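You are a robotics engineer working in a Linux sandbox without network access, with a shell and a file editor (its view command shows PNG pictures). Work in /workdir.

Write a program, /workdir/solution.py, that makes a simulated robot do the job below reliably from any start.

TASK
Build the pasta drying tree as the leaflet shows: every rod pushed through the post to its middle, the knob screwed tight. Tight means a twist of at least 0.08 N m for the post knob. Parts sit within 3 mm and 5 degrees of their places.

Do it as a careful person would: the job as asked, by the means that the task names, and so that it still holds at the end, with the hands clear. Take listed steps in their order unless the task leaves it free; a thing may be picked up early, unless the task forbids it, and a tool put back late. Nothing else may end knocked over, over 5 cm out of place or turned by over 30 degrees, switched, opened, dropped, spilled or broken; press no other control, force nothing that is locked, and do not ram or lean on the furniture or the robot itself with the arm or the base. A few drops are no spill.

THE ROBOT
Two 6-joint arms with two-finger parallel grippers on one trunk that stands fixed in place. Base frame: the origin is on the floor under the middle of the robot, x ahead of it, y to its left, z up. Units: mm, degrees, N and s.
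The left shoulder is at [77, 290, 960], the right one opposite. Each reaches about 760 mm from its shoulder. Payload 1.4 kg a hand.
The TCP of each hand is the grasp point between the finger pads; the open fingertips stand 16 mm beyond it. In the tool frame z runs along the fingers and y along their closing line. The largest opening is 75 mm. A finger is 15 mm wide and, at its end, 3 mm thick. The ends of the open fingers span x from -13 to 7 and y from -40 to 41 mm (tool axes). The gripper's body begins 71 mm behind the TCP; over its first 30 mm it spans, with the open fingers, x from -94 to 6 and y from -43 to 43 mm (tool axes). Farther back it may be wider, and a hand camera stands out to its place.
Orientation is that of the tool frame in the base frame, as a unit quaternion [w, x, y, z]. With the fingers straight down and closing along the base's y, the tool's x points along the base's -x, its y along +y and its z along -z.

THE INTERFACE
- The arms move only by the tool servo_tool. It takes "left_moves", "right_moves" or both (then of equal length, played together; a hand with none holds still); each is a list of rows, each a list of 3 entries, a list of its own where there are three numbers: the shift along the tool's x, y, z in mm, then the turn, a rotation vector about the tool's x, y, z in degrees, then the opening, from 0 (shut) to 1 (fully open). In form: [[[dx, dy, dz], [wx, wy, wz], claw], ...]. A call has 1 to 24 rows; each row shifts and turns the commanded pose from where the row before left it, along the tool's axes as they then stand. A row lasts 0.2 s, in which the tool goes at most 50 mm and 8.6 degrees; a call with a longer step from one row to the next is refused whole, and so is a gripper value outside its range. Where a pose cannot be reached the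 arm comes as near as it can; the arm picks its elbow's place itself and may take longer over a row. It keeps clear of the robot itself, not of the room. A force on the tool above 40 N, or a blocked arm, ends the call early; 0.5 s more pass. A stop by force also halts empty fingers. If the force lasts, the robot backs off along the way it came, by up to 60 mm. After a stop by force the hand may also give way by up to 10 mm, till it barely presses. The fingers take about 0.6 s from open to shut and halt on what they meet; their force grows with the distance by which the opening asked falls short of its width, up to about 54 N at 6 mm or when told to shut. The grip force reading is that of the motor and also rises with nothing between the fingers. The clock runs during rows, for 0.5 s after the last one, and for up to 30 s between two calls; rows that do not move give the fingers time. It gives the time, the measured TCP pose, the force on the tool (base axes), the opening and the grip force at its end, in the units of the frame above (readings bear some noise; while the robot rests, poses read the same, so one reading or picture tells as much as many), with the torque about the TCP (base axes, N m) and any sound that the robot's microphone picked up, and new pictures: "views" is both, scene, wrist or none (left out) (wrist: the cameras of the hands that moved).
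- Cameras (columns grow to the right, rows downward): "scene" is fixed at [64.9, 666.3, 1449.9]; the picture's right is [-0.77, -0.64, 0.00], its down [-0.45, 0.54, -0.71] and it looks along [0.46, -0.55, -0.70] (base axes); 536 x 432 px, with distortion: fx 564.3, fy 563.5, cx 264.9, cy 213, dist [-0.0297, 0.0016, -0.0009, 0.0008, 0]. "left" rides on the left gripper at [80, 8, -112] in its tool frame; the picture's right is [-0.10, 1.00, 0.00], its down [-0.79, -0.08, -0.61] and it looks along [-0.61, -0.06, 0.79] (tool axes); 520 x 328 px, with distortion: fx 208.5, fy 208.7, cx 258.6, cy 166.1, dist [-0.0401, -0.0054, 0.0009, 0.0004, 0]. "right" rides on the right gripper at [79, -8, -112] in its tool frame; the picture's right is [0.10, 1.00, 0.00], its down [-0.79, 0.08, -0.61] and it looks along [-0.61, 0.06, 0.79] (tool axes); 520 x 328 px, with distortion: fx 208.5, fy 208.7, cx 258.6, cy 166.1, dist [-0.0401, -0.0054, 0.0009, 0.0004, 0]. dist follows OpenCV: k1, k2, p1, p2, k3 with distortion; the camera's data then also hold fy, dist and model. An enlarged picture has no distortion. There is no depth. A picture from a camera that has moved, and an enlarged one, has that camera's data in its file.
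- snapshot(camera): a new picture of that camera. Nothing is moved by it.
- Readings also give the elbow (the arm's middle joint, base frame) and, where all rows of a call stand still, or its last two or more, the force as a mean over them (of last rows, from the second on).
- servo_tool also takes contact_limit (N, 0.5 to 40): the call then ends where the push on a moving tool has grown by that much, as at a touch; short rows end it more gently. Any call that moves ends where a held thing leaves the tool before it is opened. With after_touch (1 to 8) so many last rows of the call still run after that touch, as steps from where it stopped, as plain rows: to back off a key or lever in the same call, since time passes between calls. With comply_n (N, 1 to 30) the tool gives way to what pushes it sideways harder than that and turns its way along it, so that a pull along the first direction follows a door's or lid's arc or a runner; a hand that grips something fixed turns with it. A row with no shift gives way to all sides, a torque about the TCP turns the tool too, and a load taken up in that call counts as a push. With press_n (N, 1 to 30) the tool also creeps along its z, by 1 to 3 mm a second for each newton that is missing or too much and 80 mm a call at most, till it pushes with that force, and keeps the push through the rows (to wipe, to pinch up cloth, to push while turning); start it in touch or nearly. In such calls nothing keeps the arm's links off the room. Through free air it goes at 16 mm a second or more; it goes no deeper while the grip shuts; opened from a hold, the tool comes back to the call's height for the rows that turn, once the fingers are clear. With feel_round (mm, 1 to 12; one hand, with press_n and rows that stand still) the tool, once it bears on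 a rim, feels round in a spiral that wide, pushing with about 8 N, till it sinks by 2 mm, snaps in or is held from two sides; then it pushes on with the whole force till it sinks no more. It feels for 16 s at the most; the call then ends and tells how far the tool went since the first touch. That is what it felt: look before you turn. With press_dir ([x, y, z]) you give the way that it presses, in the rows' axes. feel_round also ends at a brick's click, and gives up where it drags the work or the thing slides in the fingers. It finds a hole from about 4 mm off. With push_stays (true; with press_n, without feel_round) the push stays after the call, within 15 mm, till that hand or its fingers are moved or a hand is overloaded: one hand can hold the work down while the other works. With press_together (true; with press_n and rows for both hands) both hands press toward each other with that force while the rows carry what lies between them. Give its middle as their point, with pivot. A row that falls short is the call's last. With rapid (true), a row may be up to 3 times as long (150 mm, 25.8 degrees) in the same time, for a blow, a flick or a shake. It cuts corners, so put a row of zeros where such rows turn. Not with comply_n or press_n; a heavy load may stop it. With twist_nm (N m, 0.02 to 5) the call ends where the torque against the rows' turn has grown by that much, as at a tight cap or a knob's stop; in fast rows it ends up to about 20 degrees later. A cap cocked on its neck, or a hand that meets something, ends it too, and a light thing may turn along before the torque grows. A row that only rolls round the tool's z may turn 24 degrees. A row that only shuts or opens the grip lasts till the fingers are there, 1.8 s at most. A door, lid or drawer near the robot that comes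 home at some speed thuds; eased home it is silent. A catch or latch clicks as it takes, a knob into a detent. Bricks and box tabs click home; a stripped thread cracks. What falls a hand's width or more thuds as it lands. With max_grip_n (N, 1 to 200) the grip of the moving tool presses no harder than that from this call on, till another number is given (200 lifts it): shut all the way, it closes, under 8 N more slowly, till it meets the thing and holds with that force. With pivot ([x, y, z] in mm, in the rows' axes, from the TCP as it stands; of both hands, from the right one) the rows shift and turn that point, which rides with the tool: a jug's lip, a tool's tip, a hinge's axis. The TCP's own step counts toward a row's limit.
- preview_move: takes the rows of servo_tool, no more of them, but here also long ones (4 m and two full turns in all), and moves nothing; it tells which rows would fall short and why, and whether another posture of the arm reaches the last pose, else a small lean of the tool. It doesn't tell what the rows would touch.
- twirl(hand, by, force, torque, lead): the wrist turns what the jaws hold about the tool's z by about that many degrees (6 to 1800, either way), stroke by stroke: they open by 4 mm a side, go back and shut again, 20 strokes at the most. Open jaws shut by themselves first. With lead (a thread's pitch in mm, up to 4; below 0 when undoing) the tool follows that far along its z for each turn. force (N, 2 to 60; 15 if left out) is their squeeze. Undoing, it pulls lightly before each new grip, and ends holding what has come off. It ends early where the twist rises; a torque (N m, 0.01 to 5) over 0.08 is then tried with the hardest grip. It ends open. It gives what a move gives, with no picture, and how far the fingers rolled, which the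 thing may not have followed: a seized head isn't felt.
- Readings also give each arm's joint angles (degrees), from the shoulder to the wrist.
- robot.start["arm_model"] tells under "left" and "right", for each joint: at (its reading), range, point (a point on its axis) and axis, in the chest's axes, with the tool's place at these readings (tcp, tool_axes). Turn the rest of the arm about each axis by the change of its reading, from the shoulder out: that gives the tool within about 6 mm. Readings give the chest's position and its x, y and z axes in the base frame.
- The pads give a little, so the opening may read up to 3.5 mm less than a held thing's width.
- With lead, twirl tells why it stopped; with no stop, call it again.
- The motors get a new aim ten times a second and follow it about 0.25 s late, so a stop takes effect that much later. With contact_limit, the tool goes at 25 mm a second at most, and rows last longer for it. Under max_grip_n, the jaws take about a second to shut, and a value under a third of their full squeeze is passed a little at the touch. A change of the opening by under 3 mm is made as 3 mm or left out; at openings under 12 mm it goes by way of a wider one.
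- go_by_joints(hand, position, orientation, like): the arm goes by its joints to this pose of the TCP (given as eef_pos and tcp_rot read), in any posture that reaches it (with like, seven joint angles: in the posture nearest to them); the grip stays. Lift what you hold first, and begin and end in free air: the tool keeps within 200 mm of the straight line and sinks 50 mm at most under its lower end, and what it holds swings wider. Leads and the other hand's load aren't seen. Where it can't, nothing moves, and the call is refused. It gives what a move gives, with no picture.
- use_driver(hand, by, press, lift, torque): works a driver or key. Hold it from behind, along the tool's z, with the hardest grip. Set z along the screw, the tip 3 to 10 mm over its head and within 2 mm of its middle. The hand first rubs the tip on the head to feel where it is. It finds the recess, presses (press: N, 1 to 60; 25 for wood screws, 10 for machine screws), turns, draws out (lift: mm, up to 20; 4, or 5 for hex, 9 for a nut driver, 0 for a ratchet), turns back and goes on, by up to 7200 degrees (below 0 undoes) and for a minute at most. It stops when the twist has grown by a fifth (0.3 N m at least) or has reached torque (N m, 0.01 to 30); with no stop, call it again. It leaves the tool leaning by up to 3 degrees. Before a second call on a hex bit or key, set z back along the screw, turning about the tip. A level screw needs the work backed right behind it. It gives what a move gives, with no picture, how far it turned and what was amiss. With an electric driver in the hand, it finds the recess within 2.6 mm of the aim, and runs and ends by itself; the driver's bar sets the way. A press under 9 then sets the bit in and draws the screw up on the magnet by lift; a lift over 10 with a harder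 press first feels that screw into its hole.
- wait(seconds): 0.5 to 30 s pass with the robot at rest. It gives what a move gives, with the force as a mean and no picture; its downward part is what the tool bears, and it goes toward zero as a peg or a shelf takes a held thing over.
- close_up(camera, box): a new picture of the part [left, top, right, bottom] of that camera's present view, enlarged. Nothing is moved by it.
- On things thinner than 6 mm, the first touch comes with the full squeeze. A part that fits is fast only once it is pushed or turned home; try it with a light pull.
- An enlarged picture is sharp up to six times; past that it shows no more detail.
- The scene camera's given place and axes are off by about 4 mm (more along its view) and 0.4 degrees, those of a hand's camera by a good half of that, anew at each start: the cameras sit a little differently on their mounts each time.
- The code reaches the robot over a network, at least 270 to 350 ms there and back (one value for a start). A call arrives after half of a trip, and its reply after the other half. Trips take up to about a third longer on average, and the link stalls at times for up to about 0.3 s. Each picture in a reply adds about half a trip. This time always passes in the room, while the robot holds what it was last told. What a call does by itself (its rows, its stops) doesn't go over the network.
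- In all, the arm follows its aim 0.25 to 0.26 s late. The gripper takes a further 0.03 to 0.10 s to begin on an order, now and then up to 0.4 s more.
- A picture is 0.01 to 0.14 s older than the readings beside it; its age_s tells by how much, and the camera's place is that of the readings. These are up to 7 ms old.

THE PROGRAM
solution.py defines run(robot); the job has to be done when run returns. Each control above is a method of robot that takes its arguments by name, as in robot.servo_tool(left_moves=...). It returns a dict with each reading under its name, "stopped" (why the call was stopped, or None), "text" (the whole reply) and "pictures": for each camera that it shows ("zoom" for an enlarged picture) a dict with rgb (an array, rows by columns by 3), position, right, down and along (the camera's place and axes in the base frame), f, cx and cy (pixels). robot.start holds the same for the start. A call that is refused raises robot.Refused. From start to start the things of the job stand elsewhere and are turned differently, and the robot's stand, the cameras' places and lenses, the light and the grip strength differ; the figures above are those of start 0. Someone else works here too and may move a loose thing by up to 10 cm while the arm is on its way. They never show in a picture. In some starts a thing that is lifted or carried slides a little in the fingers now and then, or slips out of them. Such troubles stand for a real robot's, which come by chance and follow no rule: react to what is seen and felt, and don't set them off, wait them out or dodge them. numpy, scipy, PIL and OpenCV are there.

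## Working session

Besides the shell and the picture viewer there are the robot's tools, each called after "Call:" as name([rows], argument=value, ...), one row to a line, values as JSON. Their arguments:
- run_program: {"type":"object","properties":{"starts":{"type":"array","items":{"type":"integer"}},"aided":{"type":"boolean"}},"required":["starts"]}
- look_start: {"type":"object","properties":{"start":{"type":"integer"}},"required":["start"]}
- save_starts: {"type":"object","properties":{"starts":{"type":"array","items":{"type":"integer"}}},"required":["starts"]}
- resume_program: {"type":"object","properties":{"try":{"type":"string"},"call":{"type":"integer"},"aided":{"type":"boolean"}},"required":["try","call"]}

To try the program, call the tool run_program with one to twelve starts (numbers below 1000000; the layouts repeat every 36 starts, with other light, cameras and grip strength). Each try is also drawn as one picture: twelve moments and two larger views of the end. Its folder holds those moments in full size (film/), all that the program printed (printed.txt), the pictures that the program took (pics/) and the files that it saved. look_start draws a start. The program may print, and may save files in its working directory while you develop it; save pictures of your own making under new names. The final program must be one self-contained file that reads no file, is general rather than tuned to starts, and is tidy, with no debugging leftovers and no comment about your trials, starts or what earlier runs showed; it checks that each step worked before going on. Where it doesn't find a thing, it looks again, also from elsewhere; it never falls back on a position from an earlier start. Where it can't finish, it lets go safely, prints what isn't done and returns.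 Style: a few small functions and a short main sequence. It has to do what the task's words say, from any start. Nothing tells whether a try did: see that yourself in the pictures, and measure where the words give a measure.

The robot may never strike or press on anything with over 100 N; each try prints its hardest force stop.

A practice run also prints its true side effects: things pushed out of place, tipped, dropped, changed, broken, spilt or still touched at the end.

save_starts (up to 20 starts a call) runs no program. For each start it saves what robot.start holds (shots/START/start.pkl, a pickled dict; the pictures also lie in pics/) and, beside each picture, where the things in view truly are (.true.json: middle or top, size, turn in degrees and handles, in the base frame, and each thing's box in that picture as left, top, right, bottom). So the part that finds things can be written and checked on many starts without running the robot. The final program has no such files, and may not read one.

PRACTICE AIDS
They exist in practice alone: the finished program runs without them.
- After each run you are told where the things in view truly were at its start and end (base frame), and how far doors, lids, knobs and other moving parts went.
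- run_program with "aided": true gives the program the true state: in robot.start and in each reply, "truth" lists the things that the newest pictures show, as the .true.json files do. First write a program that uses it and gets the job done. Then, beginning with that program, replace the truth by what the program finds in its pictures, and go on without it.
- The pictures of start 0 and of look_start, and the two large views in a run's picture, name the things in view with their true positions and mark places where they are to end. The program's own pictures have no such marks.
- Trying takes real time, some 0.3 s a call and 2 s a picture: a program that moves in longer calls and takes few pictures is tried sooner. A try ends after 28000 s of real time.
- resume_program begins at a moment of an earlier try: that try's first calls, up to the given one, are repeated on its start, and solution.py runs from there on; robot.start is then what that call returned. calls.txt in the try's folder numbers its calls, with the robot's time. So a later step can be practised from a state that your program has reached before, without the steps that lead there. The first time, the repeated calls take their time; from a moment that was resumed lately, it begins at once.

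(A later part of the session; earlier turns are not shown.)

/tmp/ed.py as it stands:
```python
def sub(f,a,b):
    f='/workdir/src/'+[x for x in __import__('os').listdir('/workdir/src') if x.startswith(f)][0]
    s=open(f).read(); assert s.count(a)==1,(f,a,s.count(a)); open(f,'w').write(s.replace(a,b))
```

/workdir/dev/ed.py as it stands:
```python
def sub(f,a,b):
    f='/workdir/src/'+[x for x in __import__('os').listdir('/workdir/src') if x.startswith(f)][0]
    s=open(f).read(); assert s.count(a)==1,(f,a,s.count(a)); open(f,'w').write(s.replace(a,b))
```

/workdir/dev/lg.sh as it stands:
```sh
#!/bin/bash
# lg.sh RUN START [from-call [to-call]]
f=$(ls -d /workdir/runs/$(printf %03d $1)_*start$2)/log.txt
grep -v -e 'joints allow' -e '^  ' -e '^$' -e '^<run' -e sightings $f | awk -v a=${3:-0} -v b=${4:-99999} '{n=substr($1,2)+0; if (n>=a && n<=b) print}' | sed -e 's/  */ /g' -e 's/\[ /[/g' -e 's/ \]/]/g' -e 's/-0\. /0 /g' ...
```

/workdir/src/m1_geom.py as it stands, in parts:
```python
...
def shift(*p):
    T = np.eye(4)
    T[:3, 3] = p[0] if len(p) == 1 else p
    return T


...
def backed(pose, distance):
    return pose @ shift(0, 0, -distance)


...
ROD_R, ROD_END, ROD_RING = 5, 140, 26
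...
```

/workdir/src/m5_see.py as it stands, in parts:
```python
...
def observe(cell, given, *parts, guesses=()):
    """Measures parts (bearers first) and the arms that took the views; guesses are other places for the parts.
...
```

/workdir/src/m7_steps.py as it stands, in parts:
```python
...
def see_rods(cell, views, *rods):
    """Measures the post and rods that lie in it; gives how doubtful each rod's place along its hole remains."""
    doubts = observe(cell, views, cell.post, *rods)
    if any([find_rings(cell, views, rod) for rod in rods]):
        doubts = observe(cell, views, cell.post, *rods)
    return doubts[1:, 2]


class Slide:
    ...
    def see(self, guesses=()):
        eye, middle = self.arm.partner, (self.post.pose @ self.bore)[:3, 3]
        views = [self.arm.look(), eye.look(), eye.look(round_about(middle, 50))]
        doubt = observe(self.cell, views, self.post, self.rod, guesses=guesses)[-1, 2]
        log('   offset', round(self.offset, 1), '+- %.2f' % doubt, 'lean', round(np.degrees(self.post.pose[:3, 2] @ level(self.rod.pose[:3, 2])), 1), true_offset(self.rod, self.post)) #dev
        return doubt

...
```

```bash
cd /workdir; sed -n 140,432p src/m7_steps.py
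```

```text
def set_upright(arm, post, upright):
    """Takes the post back by the rod that the hand holds."""
    tipped, post.lies = post.lies, upright
    arm.glide(upright @ inv(tipped) @ arm.wanted, step=2)


def rod_goals(bore):
    first = THREADED - POST_R - ROD_END
    return [[bore @ turn(X, end) @ shift(0, 0, z) @ turn(Z, roll) for z in (first, first - 65, first - 130)]
            for end, roll in grid((0, 180), (-70, -60, -50, -40, 40, 50, 60, 70))]


def choose_rod(cell, hole):
    """A rod, and the turn of the tree, that suit this hole."""
    def urgency(rod):       # the growing tree will overhang the rods near it
        return 10 * ramp(-norm((rod.pose - standing)[:2, 3]), -260, -170)

    post, standing = cell.post, cell.post.lies
    rods = [arm.holds for arm in cell.arms if arm.holds in cell.rods]
    loose = sorted((rod for rod in cell.rods if rod.on is None), key=lambda rod: (
        not pickable(cell, rod, ROD_GRASPS, cell.arms), norm((rod.pose - standing)[:2, 3])))
    rods = rods or [rod for rod in loose if rod.strayed and pickable(cell, rod, rod.grasps, cell.arms)]
    rods = rods or [rod for side in (1, -1) for rod in [r for r in loose if side * (r.pose - standing)[1, 3] > 0][:2]]
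    options = []
    for angle in [0] if rods[0].on else sorted(range(-84, 91, 6), key=abs):
        post.lies = standing @ turn(Z, angle)
        uses = uses_of(cell, rods[0], ROD_GRASPS, rod_goals(post.pose @ hole))
        options += [(prospect(cell, rod, uses) + urgency(rod) - 5 * (angle != 0) - abs(angle) / 12, angle, rod)
                    for rod in rods]
    post.lies = standing
    log('choose', [(round(o[0]), o[1]) for o in options if o[0] > -20]) #dev
    return max(options, key=lambda option: option[0])[1:]


def watch_hole(cell, arm, grasp, threaded):
    """Takes the other hand's camera to where it sees a threaded rod beside the post."""
    way, sight = level(threaded[:3, 2]), (threaded @ grasp)[:3, 2]
    beyond = level(sight - (sight @ way) * way)
    watch(cell, arm, [backed(threaded, z) @ grasp for z in (0, 65, 130)], ROD["opening"],
          apply(threaded, [0, 0, ROD_END - THREADED - 8]), [.8 * Z + .6 * beyond + k * way for k in (-.2, .3)],
          carried(threaded, chain([0, 0, -200], [0, 0, 285], 12)))


def thread_rod(cell, hole):
    """Brings a rod so far into the hole that it stays there."""
    post = cell.post
    for _ in range(3):      # the tree may lag behind the hand that turns it
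        angle, rod = choose_rod(cell, hole)
        turn_tree(cell, angle)
        if not angle or uses_of(cell, rod, ROD_GRASPS, rod_goals(post.pose @ hole)):
            break
    goal = fetch(cell, rod, ROD_GRASPS, rod_goals(post.pose @ hole))
    joint = Joint(cell, rod, shift(0, 0, ROD_END), post, goal, THREADED)
    arm, way = joint.arm, level(goal[0][:3, 2])
    dip = turn(joint.mouth[:3, :3].T @ np.cross(Z, way), LEAN)
    cell.travel(arm, backed(joint.tool_at(-22, dip), CLEAR))
    arm.glide(backed(joint.tool_at(30, dip), CLEAR))
    watch_hole(cell, arm, inv(rod.lies), goal[0])
    joint.see(also=top_rods(cell))
    arm.way_out = joint.tool_at(-22, dip)
    arm.glide(backed(joint.tool_at(-22, dip), CLEAR), arm.way_out)
    joint.line_up(3, .8, dip)
    with pushing(post) as upright:
        arm.glide(shift(way * (8 - joint.error[2])) @ arm.wanted, step=2)
        joint.see(yielding(post, upright, way)[:4])
        for least, depth in ((1.2, 12), (5, THREADED), (5, THREADED)):
            if least < joint.error[2] < depth - 6:
                post.lies = leaned(upright, way, LEAN)
                with contextlib.suppress(Trouble):
                    arm.glide(joint.tool_at(depth), step=2)
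                    joint.see(yielding(post, upright, way))
        if joint.error[2] < 15:
            raise Trouble("the rod does not go into its hole")
        rod.last_hold = arm, inv(rod.lies)
        with contextlib.suppress(Trouble):
            set_upright(arm, post, upright)
    joint.let_go()
    return rod


def find_rings(cell, views, rod):
    """Places a rod in the post by its two rings, however far it has slid; tells whether that was needed."""
    def tried(distance):
        rod.lies = backed(before, distance)
        shape = unhidden(cell, rod)

        def rings(eye):
            outline = shape(eye)
            return only(outline, outline[:, 6] == DARK)
        fit = Fit(views, lambda x: [(backed(rod.pose, x[0]), rings)], [4], (4, 2, 1))
        return fit.score - min(abs(distance), 30) / 6, distance + fit.x[0]

    before = rod.lies
    options = list(map(tried, range(-72, 73, 6)))
    find_rings.last = options #dev
    worth, distance = max(options)
    slid = abs(distance) > 2.5 and worth > 0
    rod.lies = backed(before, distance * slid)
    if slid: log('   rings', round(distance, 1), round(worth, 1)) #dev
    return slid


def see_rods(cell, views, *rods):
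    """Measures the post and rods that lie in it; gives how doubtful each rod's place along its hole remains."""
    doubts = observe(cell, views, cell.post, *rods)
    if any([find_rings(cell, views, rod) for rod in rods]):
        doubts = observe(cell, views, cell.post, *rods)
    return doubts[1:, 2]


class Slide:
    """A rod in its hole, the hand that moves it, and the other hand's camera beside them."""

    def __init__(self, cell, rod, hole):
        self.cell, self.rod, self.post = cell, rod, cell.post
        self.arm, self.first_grasp = rod.last_hold
        across, _, along, _ = self.first_grasp[:3].T
        self.grasp = frame([*-5 * unit(along[:2]), -50], across[2] * Z, along)      # squarely across the rod
        self.bore = frame(hole[:3, 3], rod.lies[:3, 0], hole[:3, 2] * (hole[:3, 2] @ rod.lies[:3, 2]))

    @property
    def offset(self):
        return (inv(self.post.pose @ self.bore) @ self.rod.pose)[2, 3]

    @property
    def hanging(self):
        """The rod's pose as its weight tips it."""
        bore, dip = self.post.pose @ self.bore, DROOP * np.clip(self.offset / 40, -1, 1)
        return bore @ turn(np.cross(bore[2, :3], Z), dip) @ shift(0, 0, self.offset)

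    def come_back(self):
        threaded = self.post.pose @ self.bore @ shift(0, 0, THREADED - POST_R - ROD_END)
        self.arm.opening = self.rod.opening
        self.cell.park(self.arm.partner)
        self.cell.travel(self.arm, backed(self.rod.pose @ self.grasp, CLEAR))
        watch_hole(self.cell, self.arm, self.first_grasp, threaded)

    def see(self, guesses=()):
        eye, middle = self.arm.partner, (self.post.pose @ self.bore)[:3, 3]
        views = [self.arm.look(), eye.look(), eye.look(round_about(middle, 50))]
        doubt = observe(self.cell, views, self.post, self.rod, guesses=guesses)[-1, 2]
        log('   offset', round(self.offset, 1), '+- %.2f' % doubt, 'lean', round(np.degrees(self.post.pose[:3, 2] @ level(self.rod.pose[:3, 2])), 1), true_offset(self.rod, self.post)) #dev
        return doubt

    def stroke(self, upright, held, length):
        """Moves the hand along the rod and tips it as the post gives way; tells whether the rod slid freely."""
        arm, post, height = self.arm, self.post, self.bore[2, 3]
        way = np.sign(length) * level(self.rod.pose[:3, 2])
        lean = min(LEAN, np.degrees((post.pose - upright)[:3, 2] @ way))
        give = min(abs(length), np.radians(LEAN - lean) * height)
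        given = leaned(upright, way, lean + np.degrees(give / height))
        tool = given @ self.bore @ shift(0, 0, self.offset) @ held
        tool = shift(way * (give - (tool - arm.wanted)[:3, 3] @ way)) @ tool
        along = np.sign(length) * (given @ self.bore)[:3, 2]
        post.lies = given
        arm.glide(tool, shift(along * (abs(length) - give)) @ tool, step=4)
        self.see(yielding(post, upright, way))
        return ((post.pose - leaned(upright, way, LEAN)) @ self.bore)[:3, 3] @ way < 7

    def push(self):
        """Grips the rod lightly, brings it toward its middle and lets go; sets the tree back if it was taken along."""
        arm, rod, post = self.arm, self.rod, self.post
        arm.glide(self.hanging @ self.grasp, step=10)
        self.see()
        arm.settle(self.hanging @ self.grasp, 1)
        arm.set_fingers(0, max_grip_n=6)
        held, sign = inv(self.hanging) @ arm.wanted, -np.sign(self.offset)
        rod.put(self.hanging, arm)
        with pushing(post) as upright:
            try:
                check_grip(arm)
                for _ in range(14):
                    left = -sign * self.offset
                    if left > 1 and not self.stroke(upright, held, sign * min(40, max(.7 * left, left - 10))):
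                        log('   bound') #dev
                        return set_upright(arm, post, upright)
            finally:
                rod.put(post.pose @ self.bore @ shift(0, 0, self.offset), post)
                arm.set_fingers(rod.opening)

    def centre(self):
        for k in range(8):
            doubt = self.see([{self.rod: self.rod.lies @ shift(0, 0, d)} for d in range(-56, 57, 8) if d])
            if abs(self.offset) + doubt < 1.6 + .1 * k:
                return self.arm.glide(backed(self.arm.tool, CLEAR))
            self.push()
        raise Trouble("the rod is not at its middle")


def fit_rod(cell, hole):
    threaded = [rod for rod in cell.rods if rod.on is cell.post and abs((rod.lies - hole)[2, 3]) < 10]
    slide = Slide(cell, threaded[0] if threaded else thread_rod(cell, hole), hole)
    if threaded:
        slide.come_back()
    slide.centre()


def stray(rod):
    """How far a rod in the post lies off its middle."""
    return rod.lies[:2, 3] @ rod.lies[:2, 2]


def sight_rods(cell, azimuth):
    """Measures the whole tree from two sides; gives how far each rod is off its middle, and the worst doubt."""
    post, views = cell.post, []
    crown = carried(post.pose, np.array([[0, 0, 200, 105]]))
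    for eye in cell.arms:
        way = turn(Z, azimuth * eye.side)[:3, 0] + .4 * Z
        watch(cell, eye.partner, [], 0, crown[0, :3], [way], crown)
        views += [eye.look()] + [eye.look(round_about(apply(post.pose, [0, 0, z]), 45)) for z in (160, 240)]
    doubts = observe(cell, views, post, *cell.rods)[1:, 2]
    for rod in itertools.compress(cell.rods, doubts > .35):
        observe(cell, views, post, rod, guesses=[{rod: backed(rod.lies, d)} for d in (-24, -16, -8, 8, 16, 24)])
    for rod, doubt in zip(cell.rods, doubts): log('   rod at', round(rod.lies[2, 3]), 'stray', round(stray(rod), 1), '+- %.2f' % doubt, true_offset(rod, post)) #dev
    return np.array([stray(rod) for rod in cell.rods]), doubts.max()


def crept_rods(cell, limit):
    """The rods that are more than so far off their middles; a finding has to be borne out from other sides."""
    rounds = []
    for azimuth in (135, 112, 158):
        strays, doubt = sight_rods(cell, azimuth)
        rounds.append(strays)
        if doubt < .35 and np.abs(strays).max() < limit and len(rounds) == 1:
            break
        if len(rounds) == 2 and np.ptp(rounds, axis=0).max() < 1:
            break
    for rod, measured in zip(cell.rods, np.median(rounds, 0)):
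        rod.lies = backed(rod.lies, stray(rod) - measured)
    return [rod for rod in cell.rods if abs(stray(rod)) > limit]


def end_grasp(cell, rod):
    """The best plan for taking a rod in the post by one of its ends."""
    plans, obstacles = [], cell.things(rod)
    for end, pitch, roll, spin in grid((1, -1), range(0, 121, 15), (0, 180), (0, -25, 25, -50, 50)):
        from_above = hand_pose(apply(rod.pose, [0, 0, 126 * end]), heading(-end * rod.pose[:3, 2]), pitch, roll)
        grasp = turn(Z, spin) @ inv(rod.pose) @ from_above
        for arm in cell.arms:
            merit = cell.merit(arm, [backed(rod.pose @ grasp, d) for d in (0, CLEAR)], obstacles, rod.opening)
            plans.append(Plan(merit * (1 - abs(spin) / 80), arm, grasp))
    return best_of(plan for plan in plans if plan.merit > 0)


def trim_rod(cell, rod):
    """Moves a rod that has crept back to its middle; turns the tree first where no hand reaches its ends."""
    def serves(angle):
        with supposing(post, post.pose @ turn(Z, angle)):
            return end_grasp(cell, rod).merit > 3

    post, error = cell.post, stray(rod)
    turn_tree(cell, next(filter(serves, sorted(range(-80, 81, 20), key=abs)), 0))
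    plan = end_grasp(cell, rod)
    if plan.merit <= 0:
        raise Trouble("the rod's ends are out of reach")
    arm = plan.arm
    log('trim', round(rod.lies[2, 3]), round(error, 1), arm.name, round(plan.merit, 1), untwist(rod.pose @ plan.grasp)) #dev
    cell.park(arm.partner)
    arm.opening = rod.opening
    cell.travel(arm, backed(rod.pose @ plan.grasp, CLEAR))
    for distance in (24, 0):
        observe(cell, [arm.look()], post, rod)
        arm.glide(backed(rod.pose @ plan.grasp, distance), step=6)
    arm.settle(rod.pose @ plan.grasp, 1)
    arm.set_fingers(0, max_grip_n=6)
    move, start = shift((np.sign(error) / 2 - error) * rod.pose[:3, 2]), arm.tool
    arm.glide(move @ arm.wanted, step=1)
    arm.settle(move @ start, .7)
    log('   moved', (arm.tool - start)[:3, 3] @ rod.pose[:3, :3]) #dev
    rod.lies = backed(rod.lies, stray(rod))
    arm.set_fingers(rod.opening)
    arm.glide(backed(arm.tool, CLEAR))


def true_rods(cell, limit):
    """Sees to it that no rod is more than so far off its middle."""
    for _ in range(4):
        crept = crept_rods(cell, limit)
        if not crept:
            return
        for rod in crept:
            trim_rod(cell, rod)
    raise Trouble("the rods do not stay at their middles")


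# ---------------------------------------------------------------- the knob

STUD = 12       # how far it stands out of the post


def set_knob(cell):
    knob, post = cell.knob, cell.post
```

```bash
cd /workdir; cat src/m5_see.py; sed -n 545,632p src/m7_steps.py
```

```text
# ---------------------------------------------------------------- keeping track of parts

ARM_DOUBT = np.array([2.5, 2.5, 2.5, .5, .5, .5])


def freedom(thing):
    """The frame in which an arm or a part may be off, by how much as a rule, and by how much after a mishap."""
    if isinstance(thing, Arm):
        return thing.tool, thing.doubt * ARM_DOUBT, thing.doubt * ARM_DOUBT * 1.5
    if isinstance(thing.on, Arm):
        return np.eye(4), (1.5, .6, 1.5, 1.2, 1.5, .8), (6, .5, 6, 3, 6, 1)
    if thing.on:
        on_axis = shift(*-thing.lies[:2, 3], 0) @ thing.lies
        return on_axis, (.3, .3, 3, 1, 1, 0), (0, 0, 12, 0, 0, 0)
    if thing.pushed:
        return shift(thing.lies[:3, 3]), (.8, .8, .5, 1.5, 1.5, 1), (4, 4, 1, 2, 2, 3)
    if thing.askew:
        return shift(thing.lies[:3, 3]), (2.5, 2.5, 2.5, 2, 2, 2), (10, 10, 5, 5, 5, 5)
    return shift(thing.lies[:3, 3]), (2.5, 2.5, 0, 0, 0, 2), (14, 14, 0, 0, 0, 6)


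def displaced(thing, state, v):
    pivot = freedom(thing)[0]
    return pivot @ twist(v) @ inv(pivot) @ state


def slides(cell, part):
    """Guesses at where a held part is if it has slid down between the fingers."""
    if not isinstance(part.on, Arm) or part in cell.rods:
        return []
    down = -part.on.tool[2, :3] * [1, 0, 1]
    return [{part: shift(distance * down) @ part.lies} for distance in (7, 14, 21)]


def unhidden(cell, part):
    """A part's outline without what the other parts hide."""
    balls = np.vstack([NOTHING] + [carried(p.pose, p.balls) for p in cell.parts if p is not part and p.known])
    balls = carried(inv(part.pose), balls[balls[:, 2] > apply(part.pose, part.balls[:, :3])[:, 2].min() - 30])
    balls = balls[cdist(balls[:, :3], part.balls[:, :3]).min(1) < 160]

    def shape(eye):
        outline = part.shape(eye)
        outline = outline[outline[:, 7] >= outline[:, 7].max() / 2]
        filled = (outline[:, 6] == DARK) & (cdist(outline[:, :3], balls[:, :3]) < balls[:, 3] + 1).any(1)
        return only(outline, ~filled & ~behind_balls(outline[:, :3], eye, balls))
    return shape


def without_fingers(view, parts):
    """The view with its hand's fingers painted over, unless they are at one of the parts."""
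    fingers = carried(view.arm.tool, finger_balls(view.arm.width) + [0, 0, 0, 5])
    return view if any(gap(fingers, carried(p.pose, p.balls)) < 12 for p in parts) else view.without(fingers)


def fit_state(views, start, guess, shapes, reaches):
    """Fits the poses of some arms and parts to the views, beginning at a guess.

    start has each one's pose on what bears it; that is kept as far as the views do not speak against it."""
    arms, pivots = [thing for thing in start if isinstance(thing, Arm)], [freedom(thing)[0] for thing in start]
    chains = [(pivot, inv(pivot) @ state) for pivot, state in zip(pivots, start.values())]
    fixed = {part.on: frame_of(part.on) for part in shapes}
    as_taken = [(arm, arm.tool, [view for view in views if view.arm is arm]) for arm in arms]

    def state(x):
        return {thing: a @ twist(v) @ b for thing, (a, b), v in zip(start, chains, x.reshape(-1, 6))}

    def model(x):
        poses = state(x)
        for part in shapes:
            poses[part] = poses.get(part.on, fixed[part.on]) @ poses[part]
        return [(tool @ inv(poses[arm]) @ poses[part], shapes[part], *own)
                for arm, tool, own in as_taken for part in shapes]

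    x = np.ravel([untwist(inv(a) @ guess.get(thing, start[thing]) @ inv(b)) for thing, (a, b) in zip(start, chains)])
    fit = Fit(views, model, np.hypot(np.ravel([freedom(thing)[1] for thing in start]), x / 2), reaches, x)
    fit.state, fit.pairs = state(fit.x), list(itertools.product(arms, shapes))
    fit.things = model(fit.x) #dev
    return fit


def weak(fit):
    """The arms and parts whose outlines lie badly on the pictures."""
    supports = [fit.support(k) for k in range(len(fit.pairs))]
    return [thing for pair, (found, shown) in zip(fit.pairs, supports) if found < .6 * shown - 2 for thing in pair]


def needed(cell, part, shown, before, after):
    """How many edge points have to bear out a part; for a loose one the more, the farther it seems to have gone."""
    if part.on or cell.feet.on is part:
        return .45 * shown - 4
    jump = sum(norm((after[thing] - before[thing])[:3, 3]) for thing in before if thing is part or thing in cell.arms)
    return shown * (.52 + .2 * ramp(jump, 10, 20))


def observe(cell, given, *parts, guesses=()):
    """Measures parts (bearers first) and the arms that took the views; guesses are other places for the parts.

    Gives the doubt that remains of each part's pose."""
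    for view in given:
        view.pose = view.arm.camera_at(view.q_read)
    views, shapes = [without_fingers(view, parts) for view in given], {part: unhidden(cell, part) for part in parts}
    start = {**{view.arm: view.arm.tool for view in views}, **{part: part.lies for part in parts}}
    wide, coarse = [view for view in views if view.zoom < 1.01], (7, 4, 2)
    guesses = [{}, *guesses, *(guess for part in parts for guess in slides(cell, part))]
    fits = [fit_state(wide, start, guess, shapes, coarse) for guess in guesses]
    best = max(fits, key=lambda fit: fit.score)
    scores = [int(f.score) for f in fits] #dev
    for _ in range(24):
        if suspects := weak(best):
            thing = suspects[cell.random.integers(len(suspects))]
            guess = {thing: displaced(thing, start[thing], cell.random.normal(0, freedom(thing)[2]))}
            fit = fit_state(wide, start, {**best.state, **guess}, shapes, coarse)
            best = fit if fit.score > best.score + 4 else best
            scores.append(int(fit.score)) #dev
    fit = fit_state(views, start, best.state, shapes, (2.5, 1.5, .8))
    noted(views, fit, start, scores) #dev
    for part in parts:
        found, shown = fit.support(*[k for k, (_, other) in enumerate(fit.pairs) if part in (other, other.on)])
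        part.misses = part.misses + 1 if found < needed(cell, part, shown, start, fit.state) or fit.count < 12 else 0
        if part.misses:
            raise Missing(part)
    for thing, pose in fit.state.items():
        if isinstance(thing, Arm):
            thing.base, thing.doubt = pose @ inv(thing.tool) @ thing.base, .03
        elif isinstance(thing.on, Part):
            thing.lies = thing.lies @ shift(0, 0, (inv(thing.lies) @ pose)[2, 3])
        else:
            thing.lies = pose
    for view in given:
        view.pose = view.arm.camera_at(view.q_read)
    return np.sqrt(np.diag(inv(fit.information))).reshape(-1, 6)[-len(parts):]


def viewpoints(cell, eye, marks, wanted, keep_out, margin):
    """Poses from which a hand's camera sees the marks from about one of the wanted directions, best first."""
    options, wanted, focus = [], unit(np.array(wanted, float)), marks.mean(0)
    hiding = eye.partner.bulk()
    for _ in range(3000):
        ideal = wanted[cell.random.integers(len(wanted))]
        way, far = unit(ideal + cell.random.normal(0, cell.random.uniform(.1, .7), 3)), cell.random.uniform(125, 320)
        camera = (frame(focus + far * way, cell.random.normal(size=3), -way)
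                  @ turn(Y, cell.random.uniform(-28, 28)) @ turn(X, -20))
        q = eye.ik(camera @ inv(eye.camera))
        if eye.slack(q) > 4:
            hidden = behind_balls(marks, camera[:3, 3], hiding).mean()
            options.append((6 * norm(way - ideal) + 6 * hidden + far / 50 + norm((q - eye.q) * TRAVEL) / 150, q))
    obstacles = np.vstack([cell.things(), hiding, keep_out])
    for _, q in sorted(options, key=lambda option: option[0]):
        if cell.clearance(eye, q, obstacles, load=eye.load) > margin:
            yield eye.fk(q)


def watch(cell, arm, tools, opening, place, wanted, keep_out):
    """Takes the other hand's camera to where it sees a place while this hand goes through these poses."""
    eye, q = arm.partner, [arm.ik(backed(tool, d)) for tool in tools for d in (0, CLEAR)]
    keep_out = np.vstack([keep_out] + [arm.balls(q, opening) for q in q if np.isfinite(q).all()])
    for margin in (22, 22, 18, 18, 14, 14):
        for pose in itertools.islice(viewpoints(cell, eye, round_about(place, 12), wanted, keep_out, margin), 4):
            with contextlib.suppress(Trouble):
                return cell.travel(eye, pose)
    raise Trouble(f"the {eye.name} hand finds no place to look from")


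def round_about(point, size):
    return point + size * np.vstack([np.eye(3), -np.eye(3)])
         ("check the rods", functools.partial(true_rods, limit=2.2))]


def back_off(cell, arm):
    """Takes a hand out of where it may touch something, and notes if it has lost its load."""
    arm.press = None
    if arm.holds and not gripping(arm):
        arm.holds.put(None)
    if arm.holds:
        if arm.way_out is not None:
            arm.glide(arm.way_out, step=4)
        return
    if arm.opening == 0:
        arm.set_fingers(min(FULL_OPEN, arm.width + 19))
    if cell.clearance(arm, arm.q, cell.things()) < 15:
        arm.glide(backed(arm.tool, CLEAR), step=8)


def find_tree(cell, views):
    """Finds the tree anew: where it was, or else by its feet."""
    feet, post = cell.feet, cell.post
    with contextlib.suppress(Missing):
        return see_tree(cell, views, turns=(-16, -8, 8, 16))
    before, stands = feet.pose, inv(feet.lies)
    find(cell, [feet], views)
    angle = wrap(heading(feet.pose[:3, 0]) - heading(before[:3, 0]), 90)
    standing = shift((feet.pose - before)[:3, 3] * [1, 1, 0]) @ before @ turn(Z, angle)
    post.put(standing @ stands)
    feet.put(standing, post)


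def recover(cell, trouble):
    """Takes both hands out of harm's way, and looks for whatever has gone astray."""
    for arm in cell.arms:
        with contextlib.suppress(*cell.troubles):
            back_off(cell, arm)
    if cell.site is None:
        return
    views = [arm.look() for arm in cell.arms]
    if isinstance(trouble, Missing):
        part = trouble.part
        if cell.feet.on is part:
            find_tree(cell, views)
        elif part.on is None:
            part.put(None)
        elif isinstance(part.on, Arm) and not ill_held(part):
            see_swung(cell, part)
        elif part.misses > 1 and isinstance(part.on, Part):
            find(cell, [part], views)
    find(cell, [part for part in cell.parts if part.lies is None], views)
    for foot in (cell.lower, cell.cross):
        if not foot.on and abs(foot.pose[2, 1]) > .85:
            tip_over(cell, foot)


def attempt(cell, step):
    """Tries a step several times, and tells whether it worked."""
    troubles = []
    while len(troubles) < 16 and sum(isinstance(trouble, Lost) for trouble in troubles) < 6:
        try:
            if troubles:
                recover(cell, troubles[-1])
            step(cell)
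            return True
        except cell.troubles as trouble:
            troubles.append(trouble)
            print(trouble)
            log('TROUBLE', trouble, where()) #dev
    return False


def withdraw(cell):
    """Lays down whatever is still held and takes the hands clear."""
    for arm in 2 * cell.arms:
        with contextlib.suppress(*cell.troubles):
            back_off(cell, arm)
            if arm.holds:
                set_aside(cell, arm.holds, NOTHING)
            cell.park(arm)


def run(robot):
    cell = Cell(robot)
    steps = list(STEPS)
    while steps and attempt(cell, steps[0][1]):
        steps.pop(0)
    withdraw(cell)
    print("Not done: " + ", ".join(name for name, _ in steps) if steps else "The tree is built.")
```

```bash
cd /workdir; grep -n "^THREADED\|^ROD_END\|^POST_R\|ROD_END =\|THREADED =\|^LEAN\|^DROOP\|^CLEAR" src/*; cat > /tmp/e.py <<'E'
exec(open('/workdir/dev/ed.py').read())
sub('m7','''    doubts = observe(cell, views, post, *cell.rods)[1:, 2]
    for rod in itertools.compress(cell.rods, doubts > .35):
        observe(cell, views, post, rod, guesses=[{rod: backed(rod.lies, d)} for d in (-24, -16, -8, 8, 16, 24)])
''','''    doubts = see_rods(cell, views, *cell.rods)
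''')
sub('m7','''            doubt = self.see([{self.rod: self.rod.lies @ shift(0, 0, d)} for d in range(-56, 57, 8) if d])
''','''            slid = [d for d in range(-56, 57, 8) if d and abs(self.offset + d) < ROD_END]
            doubt = self.see([{self.rod: self.rod.lies @ shift(0, 0, d)} for d in slid])
''')
E
python3 /tmp/e.py; bash dev/lg.sh 51 159 100 175 | cut -c1-220
```

```text
src/m1_geom.py:120:POST_R, POST_TOP, TENON = 18, 290, 22                      # the post's origin is at its shoulder
src/m3_arm.py:10:CLEAR = 55                                                 # how far a hand backs away from what it has touched
src/m7_steps.py:113:LEAN = 3        # how far the post gives way in its socket
src/m7_steps.py:114:DROOP = 1.5     # how far a rod can tip in its hole
src/m7_steps.py:115:THREADED = 36   # how deep a rod goes before it is gripped anew
[100] obs left [-0.7 -0.1 -1.2 0 0 0] knob [-0.2 1.2 0 0 0 0.1] 49/49 [34]
[100] knob true [526 199 771] y163 t0 err [2 3 0]
[100] fetch lower foot left 29.7 [45 0 9 -173.9 0 46.6]
[104] obs left [1 0.4 0 0 0.2 -0.1] lower [0 -1 0 0 0 -0.4] 102/115 [67]
[104] lower true [481 -51 764] y113 t0 err [2 -1 0]
[106] obs left [-0.2 0 -0.3 0 0 0] lower [0.1 0.6 0 0 0 0.1] 94/111 [60]
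[106] lower true [481 -51 764] y113 t0 err [2 0 0]
[108] fingers left 0 43.5
[110] obs left [0 0 0 0 0 0] lower [-0.5 -0.2 0.4 -0.1 -0.5 -0.2] 71/100 [40, 40, 20, 6]
[110] lower true [479 -50 811] y113 t0 err [5 0 2]
[114] obs left [0 0 0 0 0 0] lower [0.2 -0.2 -0.6 0 0.2 -0.1] 60/98 [30, 30, 30, 0]
[114] lower true [455 4 805] y-168 t1 err [3 -2 2]
[116] fingers left 62 62.6
[118] obs left [0.8 0.1 1.9 0 0.1 0] lower [0 -0.7 0 0 0 -0.2] 104/114 [70]
[118] lower true [459 1 764] y-168 t0 err [2 -3 0]
[118] === checkpoint 3 call 118 t 217.9 real 412 cpu 61
[118] === STEP 3 mount the cross foot
[118] fetch cross foot left 20.8 [45 0 9 0 150 0]
[123] obs left [-2.4 -2.1 1 0.1 -0.1 -0.1] cross [-2.9 2 -0.1 0.5 0.2 0.2] 49/51 [33]
[123] cross true [551 428 760] y-179 t22 err [0 4 -1]
[125] obs left [0 0 0 0 0 0] cross [-0.4 -0.3 0.1 -0.2 0.1 0.1] 50/50 [35]
[125] cross true [551 428 760] y-179 t22 err [0 3 -1]
[130] fingers left 0 43.9
[132] obs left [0 0 0 0 0 0] cross [-1.3 -0.4 0.5 1.3 -8.8 0.6] 51/68 [24, 29, 30, 7]
[132] cross true [553 432 798] y-179 t10 err [1 4 -1]
[134] said ['stopped in row 5 (left hand): the held thing left the tool; the commanded pose is now the measured one']
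[135] TROUBLE the left arm was stopped: stopped in row 5 (left hand): the held thing left the tool; the commanded pose is now the measured one mount_cross_foot:1837 slot_in:1774 travel:979 sweep:785 play:718 halt:728
[136] fingers left 19.0 19.0
[139] candidates cross foot 2 [(46, 574, 390), (46, 572, 391), (45, 589, 420), (44, 568, 411)]
[139] look closely cross foot [574.9 390.5 782 -3.2 1.5 -3.6] 0.47
[154] candidates cross foot 3 [(59, 598, 468), (44, 581, 467), (42, 599, 464), (39, 595, 460)]
[154] found cross foot [598.7 468.7 753.4 2.1 0.5 -5.9] False true [599 465 752] y173 t180 err [0 4 0]
[154] fetch cross foot left -86.1 [45 0 9 0 150 0]
[154] TROUBLE the cross foot cannot be moved mount_cross_foot:1837 slot_in:1772 fetch:1689 make_way:1594 set_aside:1572
[157] candidates cross foot 2 [(54, 598, 471), (53, 597, 470), (46, 627, 468), (44, 598, 464)]
[157] look closely cross foot [598.6 471.8 745.3 -0.5 0.5 -6.4] 0.55
[175] candidates cross foot 3 [(34, 597, 465), (33, 598, 469), (33, 597, 465), (31, 597, 464)]
```

```bash
cd /workdir; sed -n 1,262p src/m6_hands.py
```

```text
# ---------------------------------------------------------------- picking and placing

# A goal lists the poses that a held part has to go through: where it is wanted, a free one before that, and more.
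Plan = collections.namedtuple("Plan", "merit arm grasp goal pose", defaults=[None] * 4)
SWING = 12      # a held part that has swung farther than this is gripped anew


def best_of(plans):
    return max(plans, key=lambda plan: plan.merit, default=Plan(-99))


def alike(cell, part, pose):
    """The poses in which a part looks the same as in this one."""
    if part in cell.rods:
        return [frame(pose[:3, 3], -Z, end * pose[:3, 2]) @ turn(Z, a) for a, end in grid((0, 22, -22), (1, -1))]
    return [pose @ turn(Z, a) for a in range(0, 360, 15 if part is cell.knob else 180)]


def goals_over(cell, part, place):
    """The goals for a part that is to be lowered onto a place."""
    return [[pose, lifted(pose, 47)] for pose in alike(cell, part, place)]


def gripped(cell, part, pose):
    """The pose for which a lying part is gripped: a foot that leans on an edge is taken as if it lay level."""
    return pose @ turn(X, -heading(pose[2, 2:0:-1])) if part in (cell.lower, cell.cross) else pose


def raised(tool):
    """Where a tool goes with what it has picked up: upward, and out from under the trunk."""
    return shift(max(0, 230 - tool[0, 3]), 0, 50) @ tool


def uses_of(cell, part, grasps, goals):
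    """For each arm and grasp that can serve one of the goals, the plan that does so best."""
    def plan(arm, grasp, goal):
        tools = [pose @ grasp for pose in goal]
        clear = [backed(tool, CLEAR) for tool in tools[:2]]
        merit = cell.merit(arm, tools + clear, obstacles, part.opening)
        if merit > 0:
            load = carried(inv(grasp), part.balls)
            merit = min(merit, cell.merit(arm, [tools[1], clear[1]], obstacles, part.opening, load))
        return Plan(merit, arm, grasp, goal)

    obstacles = cell.things(part)
    holds = [(part.on, inv(part.lies))] if isinstance(part.on, Arm) else itertools.product(cell.arms, grasps)
    uses = [best_of(plan(arm, grasp, goal) for goal in goals) for arm, grasp in holds]
    return [use for use in uses if use.merit > 0]


def best_pick(cell, part, place, uses):
    """The one of these uses for which the part is best picked up at a place."""
    if isinstance(part.on, Arm):
        return best_of(uses)
    pegs = carried(cell.board, PEGS) if part.strayed and np.array_equal(place, part.pose) else NOTHING
    obstacles, plans = np.vstack([cell.things(part), pegs]), []
    for use, pose in itertools.product(uses, alike(cell, part, place)):
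        tool = gripped(cell, part, pose) @ use.grasp
        ease = cell.merit(use.arm, [tool, backed(tool, 60), raised(tool)], obstacles, part.opening)
        plans.append(use._replace(merit=.9 * min(ease, use.merit) + .1 * max(ease, use.merit), pose=pose))
    return best_of(plans)


def pickable(cell, part, grasps, arms):
    """The grasps with which one of these arms can take a part where it lies."""
    return [g for g in grasps if best_pick(cell, part, part.pose, [Plan(99, arm, g) for arm in arms]).merit > 0]


def prospect(cell, part, uses):
    """How well a part can be put to one of the uses; below zero if it has to be laid anew for that."""
    merit = best_pick(cell, part, part.pose, uses).merit
    if merit > 0:
        return merit
    arms = [arm for arm in cell.arms if any(pickable(cell, part, [grasp], [arm]) for grasp in part.grasps[:20])]
    return max((min(use.merit, 20) - (25 if use.arm in arms else 60) for use in uses), default=-99)


def gripping(arm):
    return -5 < arm.width - arm.holds.width < 7


def ill_held(part):
    """Whether a part is held by its corners or cannot be made out, which is good enough only to lay it down."""
    return isinstance(part.on, Arm) and (part.on.width > part.width + 2.5 or part.misses > 2)


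def see_held(cell, arm):
    check_grip(arm)
    if not ill_held(arm.holds):
        observe(cell, [arm.look()], arm.holds)


def check_grip(arm):
    if not gripping(arm):
        raise Trouble(f"the {arm.holds.name} is not in the hand")


def pick(cell, part, plan):
    def tool():
        pose = gripped(cell, part, part.pose) @ plan.grasp
        tips = apply(pose, grid((-10, 5), (-part.opening / 2, part.opening / 2), [16]))
        return lifted(pose, max(0, BOARD_Z + 1.5 - tips[:, 2].min()))

    arm = plan.arm
    part.put(plan.pose)
    cell.park(arm.partner)
    arm.opening = part.opening
    cell.travel(arm, backed(tool(), 60))
    observe(cell, [arm.look()], part)
    arm.glide(backed(tool(), 24))
    observe(cell, [arm.look()], part)
    arm.glide(tool(), step=5)
    arm.settle(tool(), 2)
    arm.set_fingers(0, max_grip_n=part.grip)
    astray = untwist(inv(arm.tool) @ part.pose @ plan.grasp) * [1, 0, 1, 0, 1, 0]     # the fingers centre it
    part.put(arm.tool @ twist(astray) @ inv(plan.grasp), arm)
    check_grip(arm)
    part.taken, arm.way_out = part.lies, raised(arm.tool)
    arm.glide(lifted(arm.tool, 15), arm.way_out, step=8)
    see_held(cell, arm)


def put_down(cell, part, place):
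    arm = part.on
    cell.travel(arm, lifted(place, 45) @ inv(part.lies))
    see_held(cell, arm)
    arm.glide(lifted(place, 12) @ inv(part.lies), lifted(place, -3) @ inv(part.lies), step=4)
    check_grip(arm)
    part.put(shift((part.pose - place)[:3, 3] * [1, 1, 0]) @ place)
    part.strayed = False
    arm.set_fingers(part.opening)
    arm.glide(backed(arm.tool, CLEAR))
    observe(cell, [arm.look()], part)


def free_places(cell, part, keep_clear):
    """Places on the board where a part would lie clear of the other things, each with the room round it."""
    obstacles = np.vstack([cell.things(part), keep_clear])
    cradled = [CRADLE, CRADLE @ shift(0, 0, POST_TOP) @ turn(X, 180)]
    stands = cradled if part is cell.post else RACK if part in cell.rods else []
    for x, y, yaw, spin in cell.random.uniform((-150, -170, -180, -45), (100, 250, 180, 45), (3000, 4)):
        toppled = part is cell.knob and part.pose[2, 2] < .7 and spin > 20     # it may have to be turned first
        place = shift(x, y, 0) @ turn(Z, yaw) @ (TOPPLED if toppled else part.resting)
        x, y, _ = apply(place, part.balls[:, :3]).T
        fits = -152 < x.min() and x.max() < 104 and -175 < y.min() and y.max() < 255
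        if stands and not fits and abs(yaw) < 4:
            place, fits = stands[cell.random.integers(len(stands))], True
        if part is cell.post:
            place = place @ turn(Z, spin - wrap(heading(part.pose[2, :2]), 180))
        if fits and (room := gap(carried(cell.board @ place, part.balls), obstacles)) > 18 - 14 * (part is cell.post):
            yield cell.board @ place, room


def set_aside(cell, part, keep_clear, uses=()):
    """Lays a part down elsewhere, if possible where it can be picked up for one of the uses."""
    held = isinstance(part.on, Arm)
    with supposing(part, part.pose):
        free = itertools.islice(free_places(cell, part, keep_clear), 60 if len(uses) > 20 else 300)
        places = [(min(20, best_pick(cell, part, at, uses).merit) + min(room, 60) / 4, at) for at, room in free]
    grasps, plans = pickable(cell, part, part.grasps, cell.arms), []
    for worth, place in sorted(places, key=lambda option: -option[0]):
        goals = goals_over(cell, part, place)[:None if held else 2]
        plan = best_pick(cell, part, part.pose, uses_of(cell, part, grasps, goals))
        if plan.merit > 0:
            plans.append(plan._replace(merit=min(plan.merit, 20) + worth))
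        if len(plans) == 8:
            break
    if not plans:
        if part.strayed and not part.on:
            part.put(None)      # to be looked for again
        raise Trouble(f"the {part.name} cannot be moved")
    if not held:
        pick(cell, part, best_of(plans))
    put_down(cell, part, best_of(plans).goal[0])


def round_the_tree(cell):
    return np.array([[*cell.site[:3, 3], 130]])


def make_way(cell, part, grasps, goals):
    """Moves the knob if that is what keeps a part from its goals, else lays the part itself anew."""
    if part is not cell.knob and not part.on:
        with supposing(cell.knob, None):
            plan = best_pick(cell, part, part.pose, uses_of(cell, part, grasps, goals))
        if plan.merit > 0:
            hand = plan.arm.balls(plan.arm.ik(plan.pose @ plan.grasp))
            return set_aside(cell, cell.knob, np.vstack([round_the_tree(cell), hand]))
    with supposing(part, part.pose):
        uses = uses_of(cell, part, grasps, goals)
    if not uses and not part.on:
        raise Trouble(f"no hand reaches the place for the {part.name}")
    set_aside(cell, part, round_the_tree(cell) if part is cell.knob else NOTHING, uses)


def tip_over(cell, foot):
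    """Draws a foot that stands on its side to where it has room, and tips it back onto its sole."""
    def option(arm, grasp, along, drawn):
        *ways, flat = [edge @ shift(0, d * side, 0) @ turn(X, a * side) @ shift(0, 12 * side, 22)
                       for d, a in ((0, 0), (drawn, 0), (drawn, 25), (drawn, 50), (drawn, 90))]
        tools = [way @ shift(along, 0, 8) @ grasp for way in ways]
        merit = cell.merit(arm, tools + [backed(tool, CLEAR) for tool in tools], obstacles, 40)
        room = gap(carried(flat @ inv(upright) @ foot.pose, foot.balls), obstacles)
        return Plan(min(merit, 15 + room) * (1 - abs(drawn) / 200), arm, goal=tools)

    upright, obstacles = gripped(cell, foot, foot.pose), cell.things(foot)
    side = np.sign(foot.pose[:3, 2] @ upright[:3, 1])
    edge = upright @ shift(0, -12 * side, -22)
    options = itertools.product(cell.arms, foot.grasps, (0, -90), (0, 25, 50))
    merit, arm, _, tools, _ = best_of(itertools.starmap(option, options))
    log('tip over', foot.name, merit) #dev
    if merit <= 0:
        raise Trouble(f"the {foot.name} cannot be laid flat")
    cell.park(arm.partner)
    arm.opening = 44
    cell.travel(arm, backed(tools[0], CLEAR))
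    observe(cell, [arm.look()], foot)
    tools = [gripped(cell, foot, foot.pose) @ inv(upright) @ tool for tool in tools]
    arm.glide(tools[0], step=6)
    arm.set_fingers(0, max_grip_n=10)
    foot.put(None)
    arm.glide(*tools[1:])
    arm.set_fingers(40)
    arm.glide(backed(arm.tool, CLEAR), step=6)
    find(cell, [foot], [arm.look()])


def swing_of(part):
    """How far a held part has swung between the fingers since it was picked up."""
    return untwist(part.lies @ inv(part.taken))[4]


def swung(part, angle):
    """How a held part lies when it has swung that far between the fingers."""
    return shift(0, 0, 7) @ turn(Y, angle) @ shift(0, 0, -7) @ part.lies


def see_swung(cell, part):
    """Finds out with the other hand's camera how far a held part has swung."""
    arm, guesses = part.on, [swung(part, angle) for angle in range(-96, 97, 8)]
    fan = np.vstack([carried(arm.tool @ lies, part.balls) for lies in guesses[::2]])
    watch(cell, arm, [], 0, apply(arm.tool, [-20, 0, 30]), [arm.tool[:3, 1], -arm.tool[:3, 1]], fan)
    observe(cell, [arm.look(), arm.partner.look()], part, guesses=[{part: lies} for lies in guesses])


def swing_back(cell, part):
    """Stands the drooping end of a held part on the board and lowers the hand, which swings the part back."""
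    def way(x, y, azimuth, pitch):
        spot, hand = apply(cell.board, [x, y, radius]), hand_pose([0, 0, 0], azimuth, pitch)
        tools = [shift(spot - apply(hand @ lies, tip)) @ hand for lies in stages]
        if np.diff([tool[2, 3] for tool in tools]).max() > -1:
            return -99, tools
        return min(cell.merit(arm, [tool, lifted(tool, 40)], obstacles, 0, carried(lies, part.balls))
                   for tool, lies in zip(tools, stages)), tools

    arm, angle = part.on, swing_of(part)
    if abs(angle) < SWING or part is cell.knob:
        return
    *tip, radius = part.balls[apply(part.lies, part.balls[:, :3])[:, 2].argmax()]
    stages = [swung(part, a) for a in np.linspace(0, np.copysign(2.5, angle) - angle, 6)]
```

```bash
cd /workdir; bash dev/lg.sh 51 159 175 900 | cut -c1-200 | head -40; ls runs/ | tail -3; ls runs/051_start159 | head -20
```

```text
[175] candidates cross foot 3 [(34, 597, 465), (33, 598, 469), (33, 597, 465), (31, 597, 464)]
[181] candidates cross foot 3 [(62, 595, 468), (55, 596, 459), (51, 601, 466), (51, 599, 467)]
[181] look closely cross foot [595.2 468.9 765.4 -0.9 -4.3 -6.4] 0.62
[195] candidates cross foot 3 [(48, 598, 471), (33, 560, 465), (33, 596, 461), (33, 598, 464)]
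[199] candidates cross foot 1 []
[206] candidates cross foot 1 [(43, 614, 435), (43, 591, 420), (38, 543, 392), (31, 658, 441)]
[206] look closely cross foot [614.4 435.5 765 -0.2 8.6 14.8] 0.43
[218] candidates cross foot 3 [(39, 600, 465), (38, 599, 461), (38, 577, 468), (37, 598, 464)]
[218] candidates cross foot 3 [(58, 595, 468), (57, 598, 467), (53, 595, 468), (52, 596, 459)]
[218] look closely cross foot [590.3 472 780.8 3 -1.9 -3.2] 0.41
[230] candidates cross foot 3 [(40, 597, 471), (35, 595, 471), (35, 594, 464), (34, 552, 476)]
[234] candidates cross foot 1 []
[241] candidates cross foot 1 [(38, 589, 436), (29, 590, 433), (25, 559, 436), (23, 537, 382)]
[241] look closely cross foot [537.9 382.2 759.3 -25.5 -0.6 5.4] 0.24
[256] candidates cross foot 3 [(44, 602, 462), (43, 602, 462), (42, 582, 465), (41, 571, 465)]
[266] candidates cross foot 1 [(56, 563, 406), (54, 590, 442), (53, 537, 389), (52, 567, 393)]
[266] look closely cross foot [537.3 389.1 766.2 -86.5 -0.1 1.8] 0.53
[281] candidates cross foot 3 [(53, 597, 465), (44, 593, 460), (41, 626, 468), (36, 597, 463)]
[281] candidates cross foot 3 [(61, 595, 468), (51, 601, 466), (51, 599, 467), (48, 622, 454)]
[281] look closely cross foot [564.7 475.6 794.2 -0.4 -7.9 -5.7] 0.32
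[293] candidates cross foot 3 [(42, 584, 469), (41, 595, 466), (38, 595, 468), (38, 605, 467)]
[300] candidates cross foot 1 []
[307] candidates cross foot 1 [(47, 599, 469), (42, 599, 465), (39, 559, 467), (39, 558, 468)]
[314] candidates cross foot 1 [(44, 563, 459), (43, 601, 461), (42, 568, 466), (38, 600, 457)]
[314] look closely cross foot [549.7 425.4 778 -3 -0.4 2.4] 0.36
[326] candidates cross foot 3 [(39, 597, 460), (38, 597, 464), (37, 567, 467), (36, 628, 462)]
[326] candidates cross foot 3 [(61, 598, 467), (59, 595, 459), (59, 595, 468), (55, 595, 468)]
[333] candidates cross foot 1 [(58, 587, 434), (54, 561, 357), (50, 528, 357), (49, 627, 431)]
[333] look closely cross foot [521.6 345.1 776.7 1 0.1 0.3] 0.44
[348] candidates cross foot 3 [(59, 612, 464), (57, 589, 450), (57, 598, 457), (54, 607, 458)]
[348] found cross foot [612.1 464.1 753.6 0.2 4.4 -4.3] False true [599 465 752] y173 t180 err [13 -1 0]
[348] fetch cross foot left -86.1 [45 0 9 0 150 0]
[348] TROUBLE the cross foot cannot be moved mount_cross_foot:1837 slot_in:1772 fetch:1689 make_way:1594 set_aside:1572
[351] candidates cross foot 2 [(43, 592, 441), (42, 596, 462), (41, 595, 464), (39, 648, 468)]
[351] look closely cross foot [592.8 441.1 756.7 -1.2 4.3 3.1] 0.43
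[366] candidates cross foot 3 [(48, 590, 471), (45, 598, 463), (44, 557, 477), (41, 598, 464)]
[372] candidates cross foot 3 [(62, 595, 468), (55, 596, 459), (51, 599, 467), (51, 600, 466)]
[372] look closely cross foot [595.2 468.9 765.3 -1 -4.3 -6.4] 0.62
[384] candidates cross foot 3 [(55, 599, 471), (53, 599, 471), (52, 597, 467), (51, 597, 467)]
[389] candidates cross foot 1 [(15, 683, 439), (12, 676, 440)]
051_start159
051_start160
051_start162
calls.txt
ck_0.pkl
ck_1.pkl
ck_2.pkl
ck_3.pkl
film
film.png
log.txt
o0085_obs.jpg
o0087_obs.jpg
o0091_obs.jpg
o0096_obs.jpg
o0100_obs.jpg
o0104_obs.jpg
o0106_obs.jpg
o0110_obs.jpg
o0114_obs.jpg
o0118_obs.jpg
o0123_obs.jpg
o0125_obs.jpg
```

```bash
cd /workdir; grep -n "FOOT\b\|FOOT =\|LOWER\|CROSS\|_GRASPS =" src/m1_geom.py src/m4_cell.py src/m3_arm.py | head -20; sed -n 100,175p src/m1_geom.py
```

```text
src/m4_cell.py:5:FOOT = dict(
src/m4_cell.py:9:FEET = dict(FOOT, balls=np.vstack([FOOT["balls"], carried(turn(Z, 90), FOOT["balls"])]), grasps=[])
src/m4_cell.py:94:        self.lower = Part("lower foot", lambda eye: foot_shape(eye, True), **FOOT)
src/m4_cell.py:95:        self.cross = Part("cross foot", lambda eye: foot_shape(eye, False), **FOOT)
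def wrap(degrees, period=360):
    return (degrees + period / 2) % period - period / 2


def ramp(x, low, high):
    return np.clip((x - low) / (high - low), 0, 1)


def grid(*axes):
    return np.array(list(itertools.product(*axes)), float)


# ---------------------------------------------------------------- the kit

TABLE_Z, BOARD_Z = 740, 752
RACK_Y = (-195, -235, -275, -315, -355, 275, 315, 355)
RACK = [shift(0, y, 13) @ turn(Y, 90) for y in RACK_Y]     # rods, in the board's frame
CRADLE = frame([138, 143, 22], Z, -Y)                      # the post, in the board's frame
PEGS = np.vstack([grid((-100, 100), np.add.outer(RACK_Y, (-6, 6)).ravel(), [9], [8]),
                  grid((120, 138, 156), (-135, 35, 108), [6], [8])])       # balls that fill rack and cradle
POST_R, POST_TOP, TENON = 18, 290, 22                      # the post's origin is at its shoulder
ROUNDING = 1                                               # of the wood's edges
HOLES = [shift(0, 0, 130 + 20 * i) @ turn(Z, a) @ turn(Y, 90)
         for i, a in enumerate((0, 90, 45, 135, 22.5, 112.5, 67.5, 157.5))]
ROD_R, ROD_END, ROD_RING = 5, 140, 26
KNOB = [(12, 0), (12, 13)], [(11, 13.5), (17, 20), (17, 29), (15, 32.5), (8, 38)]   # radius and height

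# An outline is a table with a row for each edge point: place, tangent (anticlockwise
# round the thing as the eye sees it), the kind of edge, and whether the eye can see it (.5: perhaps).
WOOD, PALE, DARK, BLUE, CREASE, GREY = range(6)


def edges(points, tangents, kind, seen=True):
    n = len(points)
    return np.column_stack([points, np.broadcast_to(tangents, (n, 3)),
                            np.broadcast_to(kind, n), np.broadcast_to(seen, n)])


def moved(T, outline):
    return np.column_stack([apply(T, outline[:, :3]), outline[:, 3:6] @ T[:3, :3].T, outline[:, 6:]])


def seen_at(T, shape):
    """The outline of a shape that has the pose T in the eye's frame."""
    return moved(T, shape(inv(T)[:3, 3]))


def line(a, b, n):
    return np.linspace(a, b, n + 2)[1:-1]


def circle(n):
    t = np.arange(n) * 2 * np.pi / n
    return np.column_stack([np.cos(t), np.sin(t), 0 * t])


def ridge(points, n1, n2, eye, kind, radius=0):
    """The edge, rounded to a radius, between two faces with the normals n1 and n2."""
    a, b = ((unit(eye - points) * n).sum(1, keepdims=True) for n in (n1, n2))
    front, back = np.maximum(a, b)[:, 0], np.minimum(a, b)[:, 0]
    bulge = unit(np.where(a * b > 0, n1 + n2, n1 * np.abs(b) + n2 * np.abs(a)))
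    return edges(points + radius * (bulge - n1 - n2), np.cross(n1, n2) * np.sign(a - b),
                 np.where(back > 0, CREASE, kind), (front > .1) & ((back < 0) | (back > .15)))


def flanks(r, z0, z1, n, eye, kind):
    """The two sides of a cylinder along z, as far as they are not seen end on."""
    spread, z = np.arccos(min(1, r / norm(eye[:2]))), line(z0, z1, n)
    feet = [(s, r * turn(Z, heading(eye) + s * np.degrees(spread))[:3, 0]) for s in (1, -1)]
    seen = r * np.tan(spread) > .1 * np.abs(z - eye[2])
    return np.vstack([edges(p + np.outer(z, Z), s * Z, kind, seen) for s, p in feet])


def block(low, high, counts, eye, kind):
    corner, out = np.array([low, high], float), []
    for (k, i, j), a, b in itertools.product(((0, 1, 2), (1, 2, 0), (2, 0, 1)), (0, 1), (0, 1)):
```

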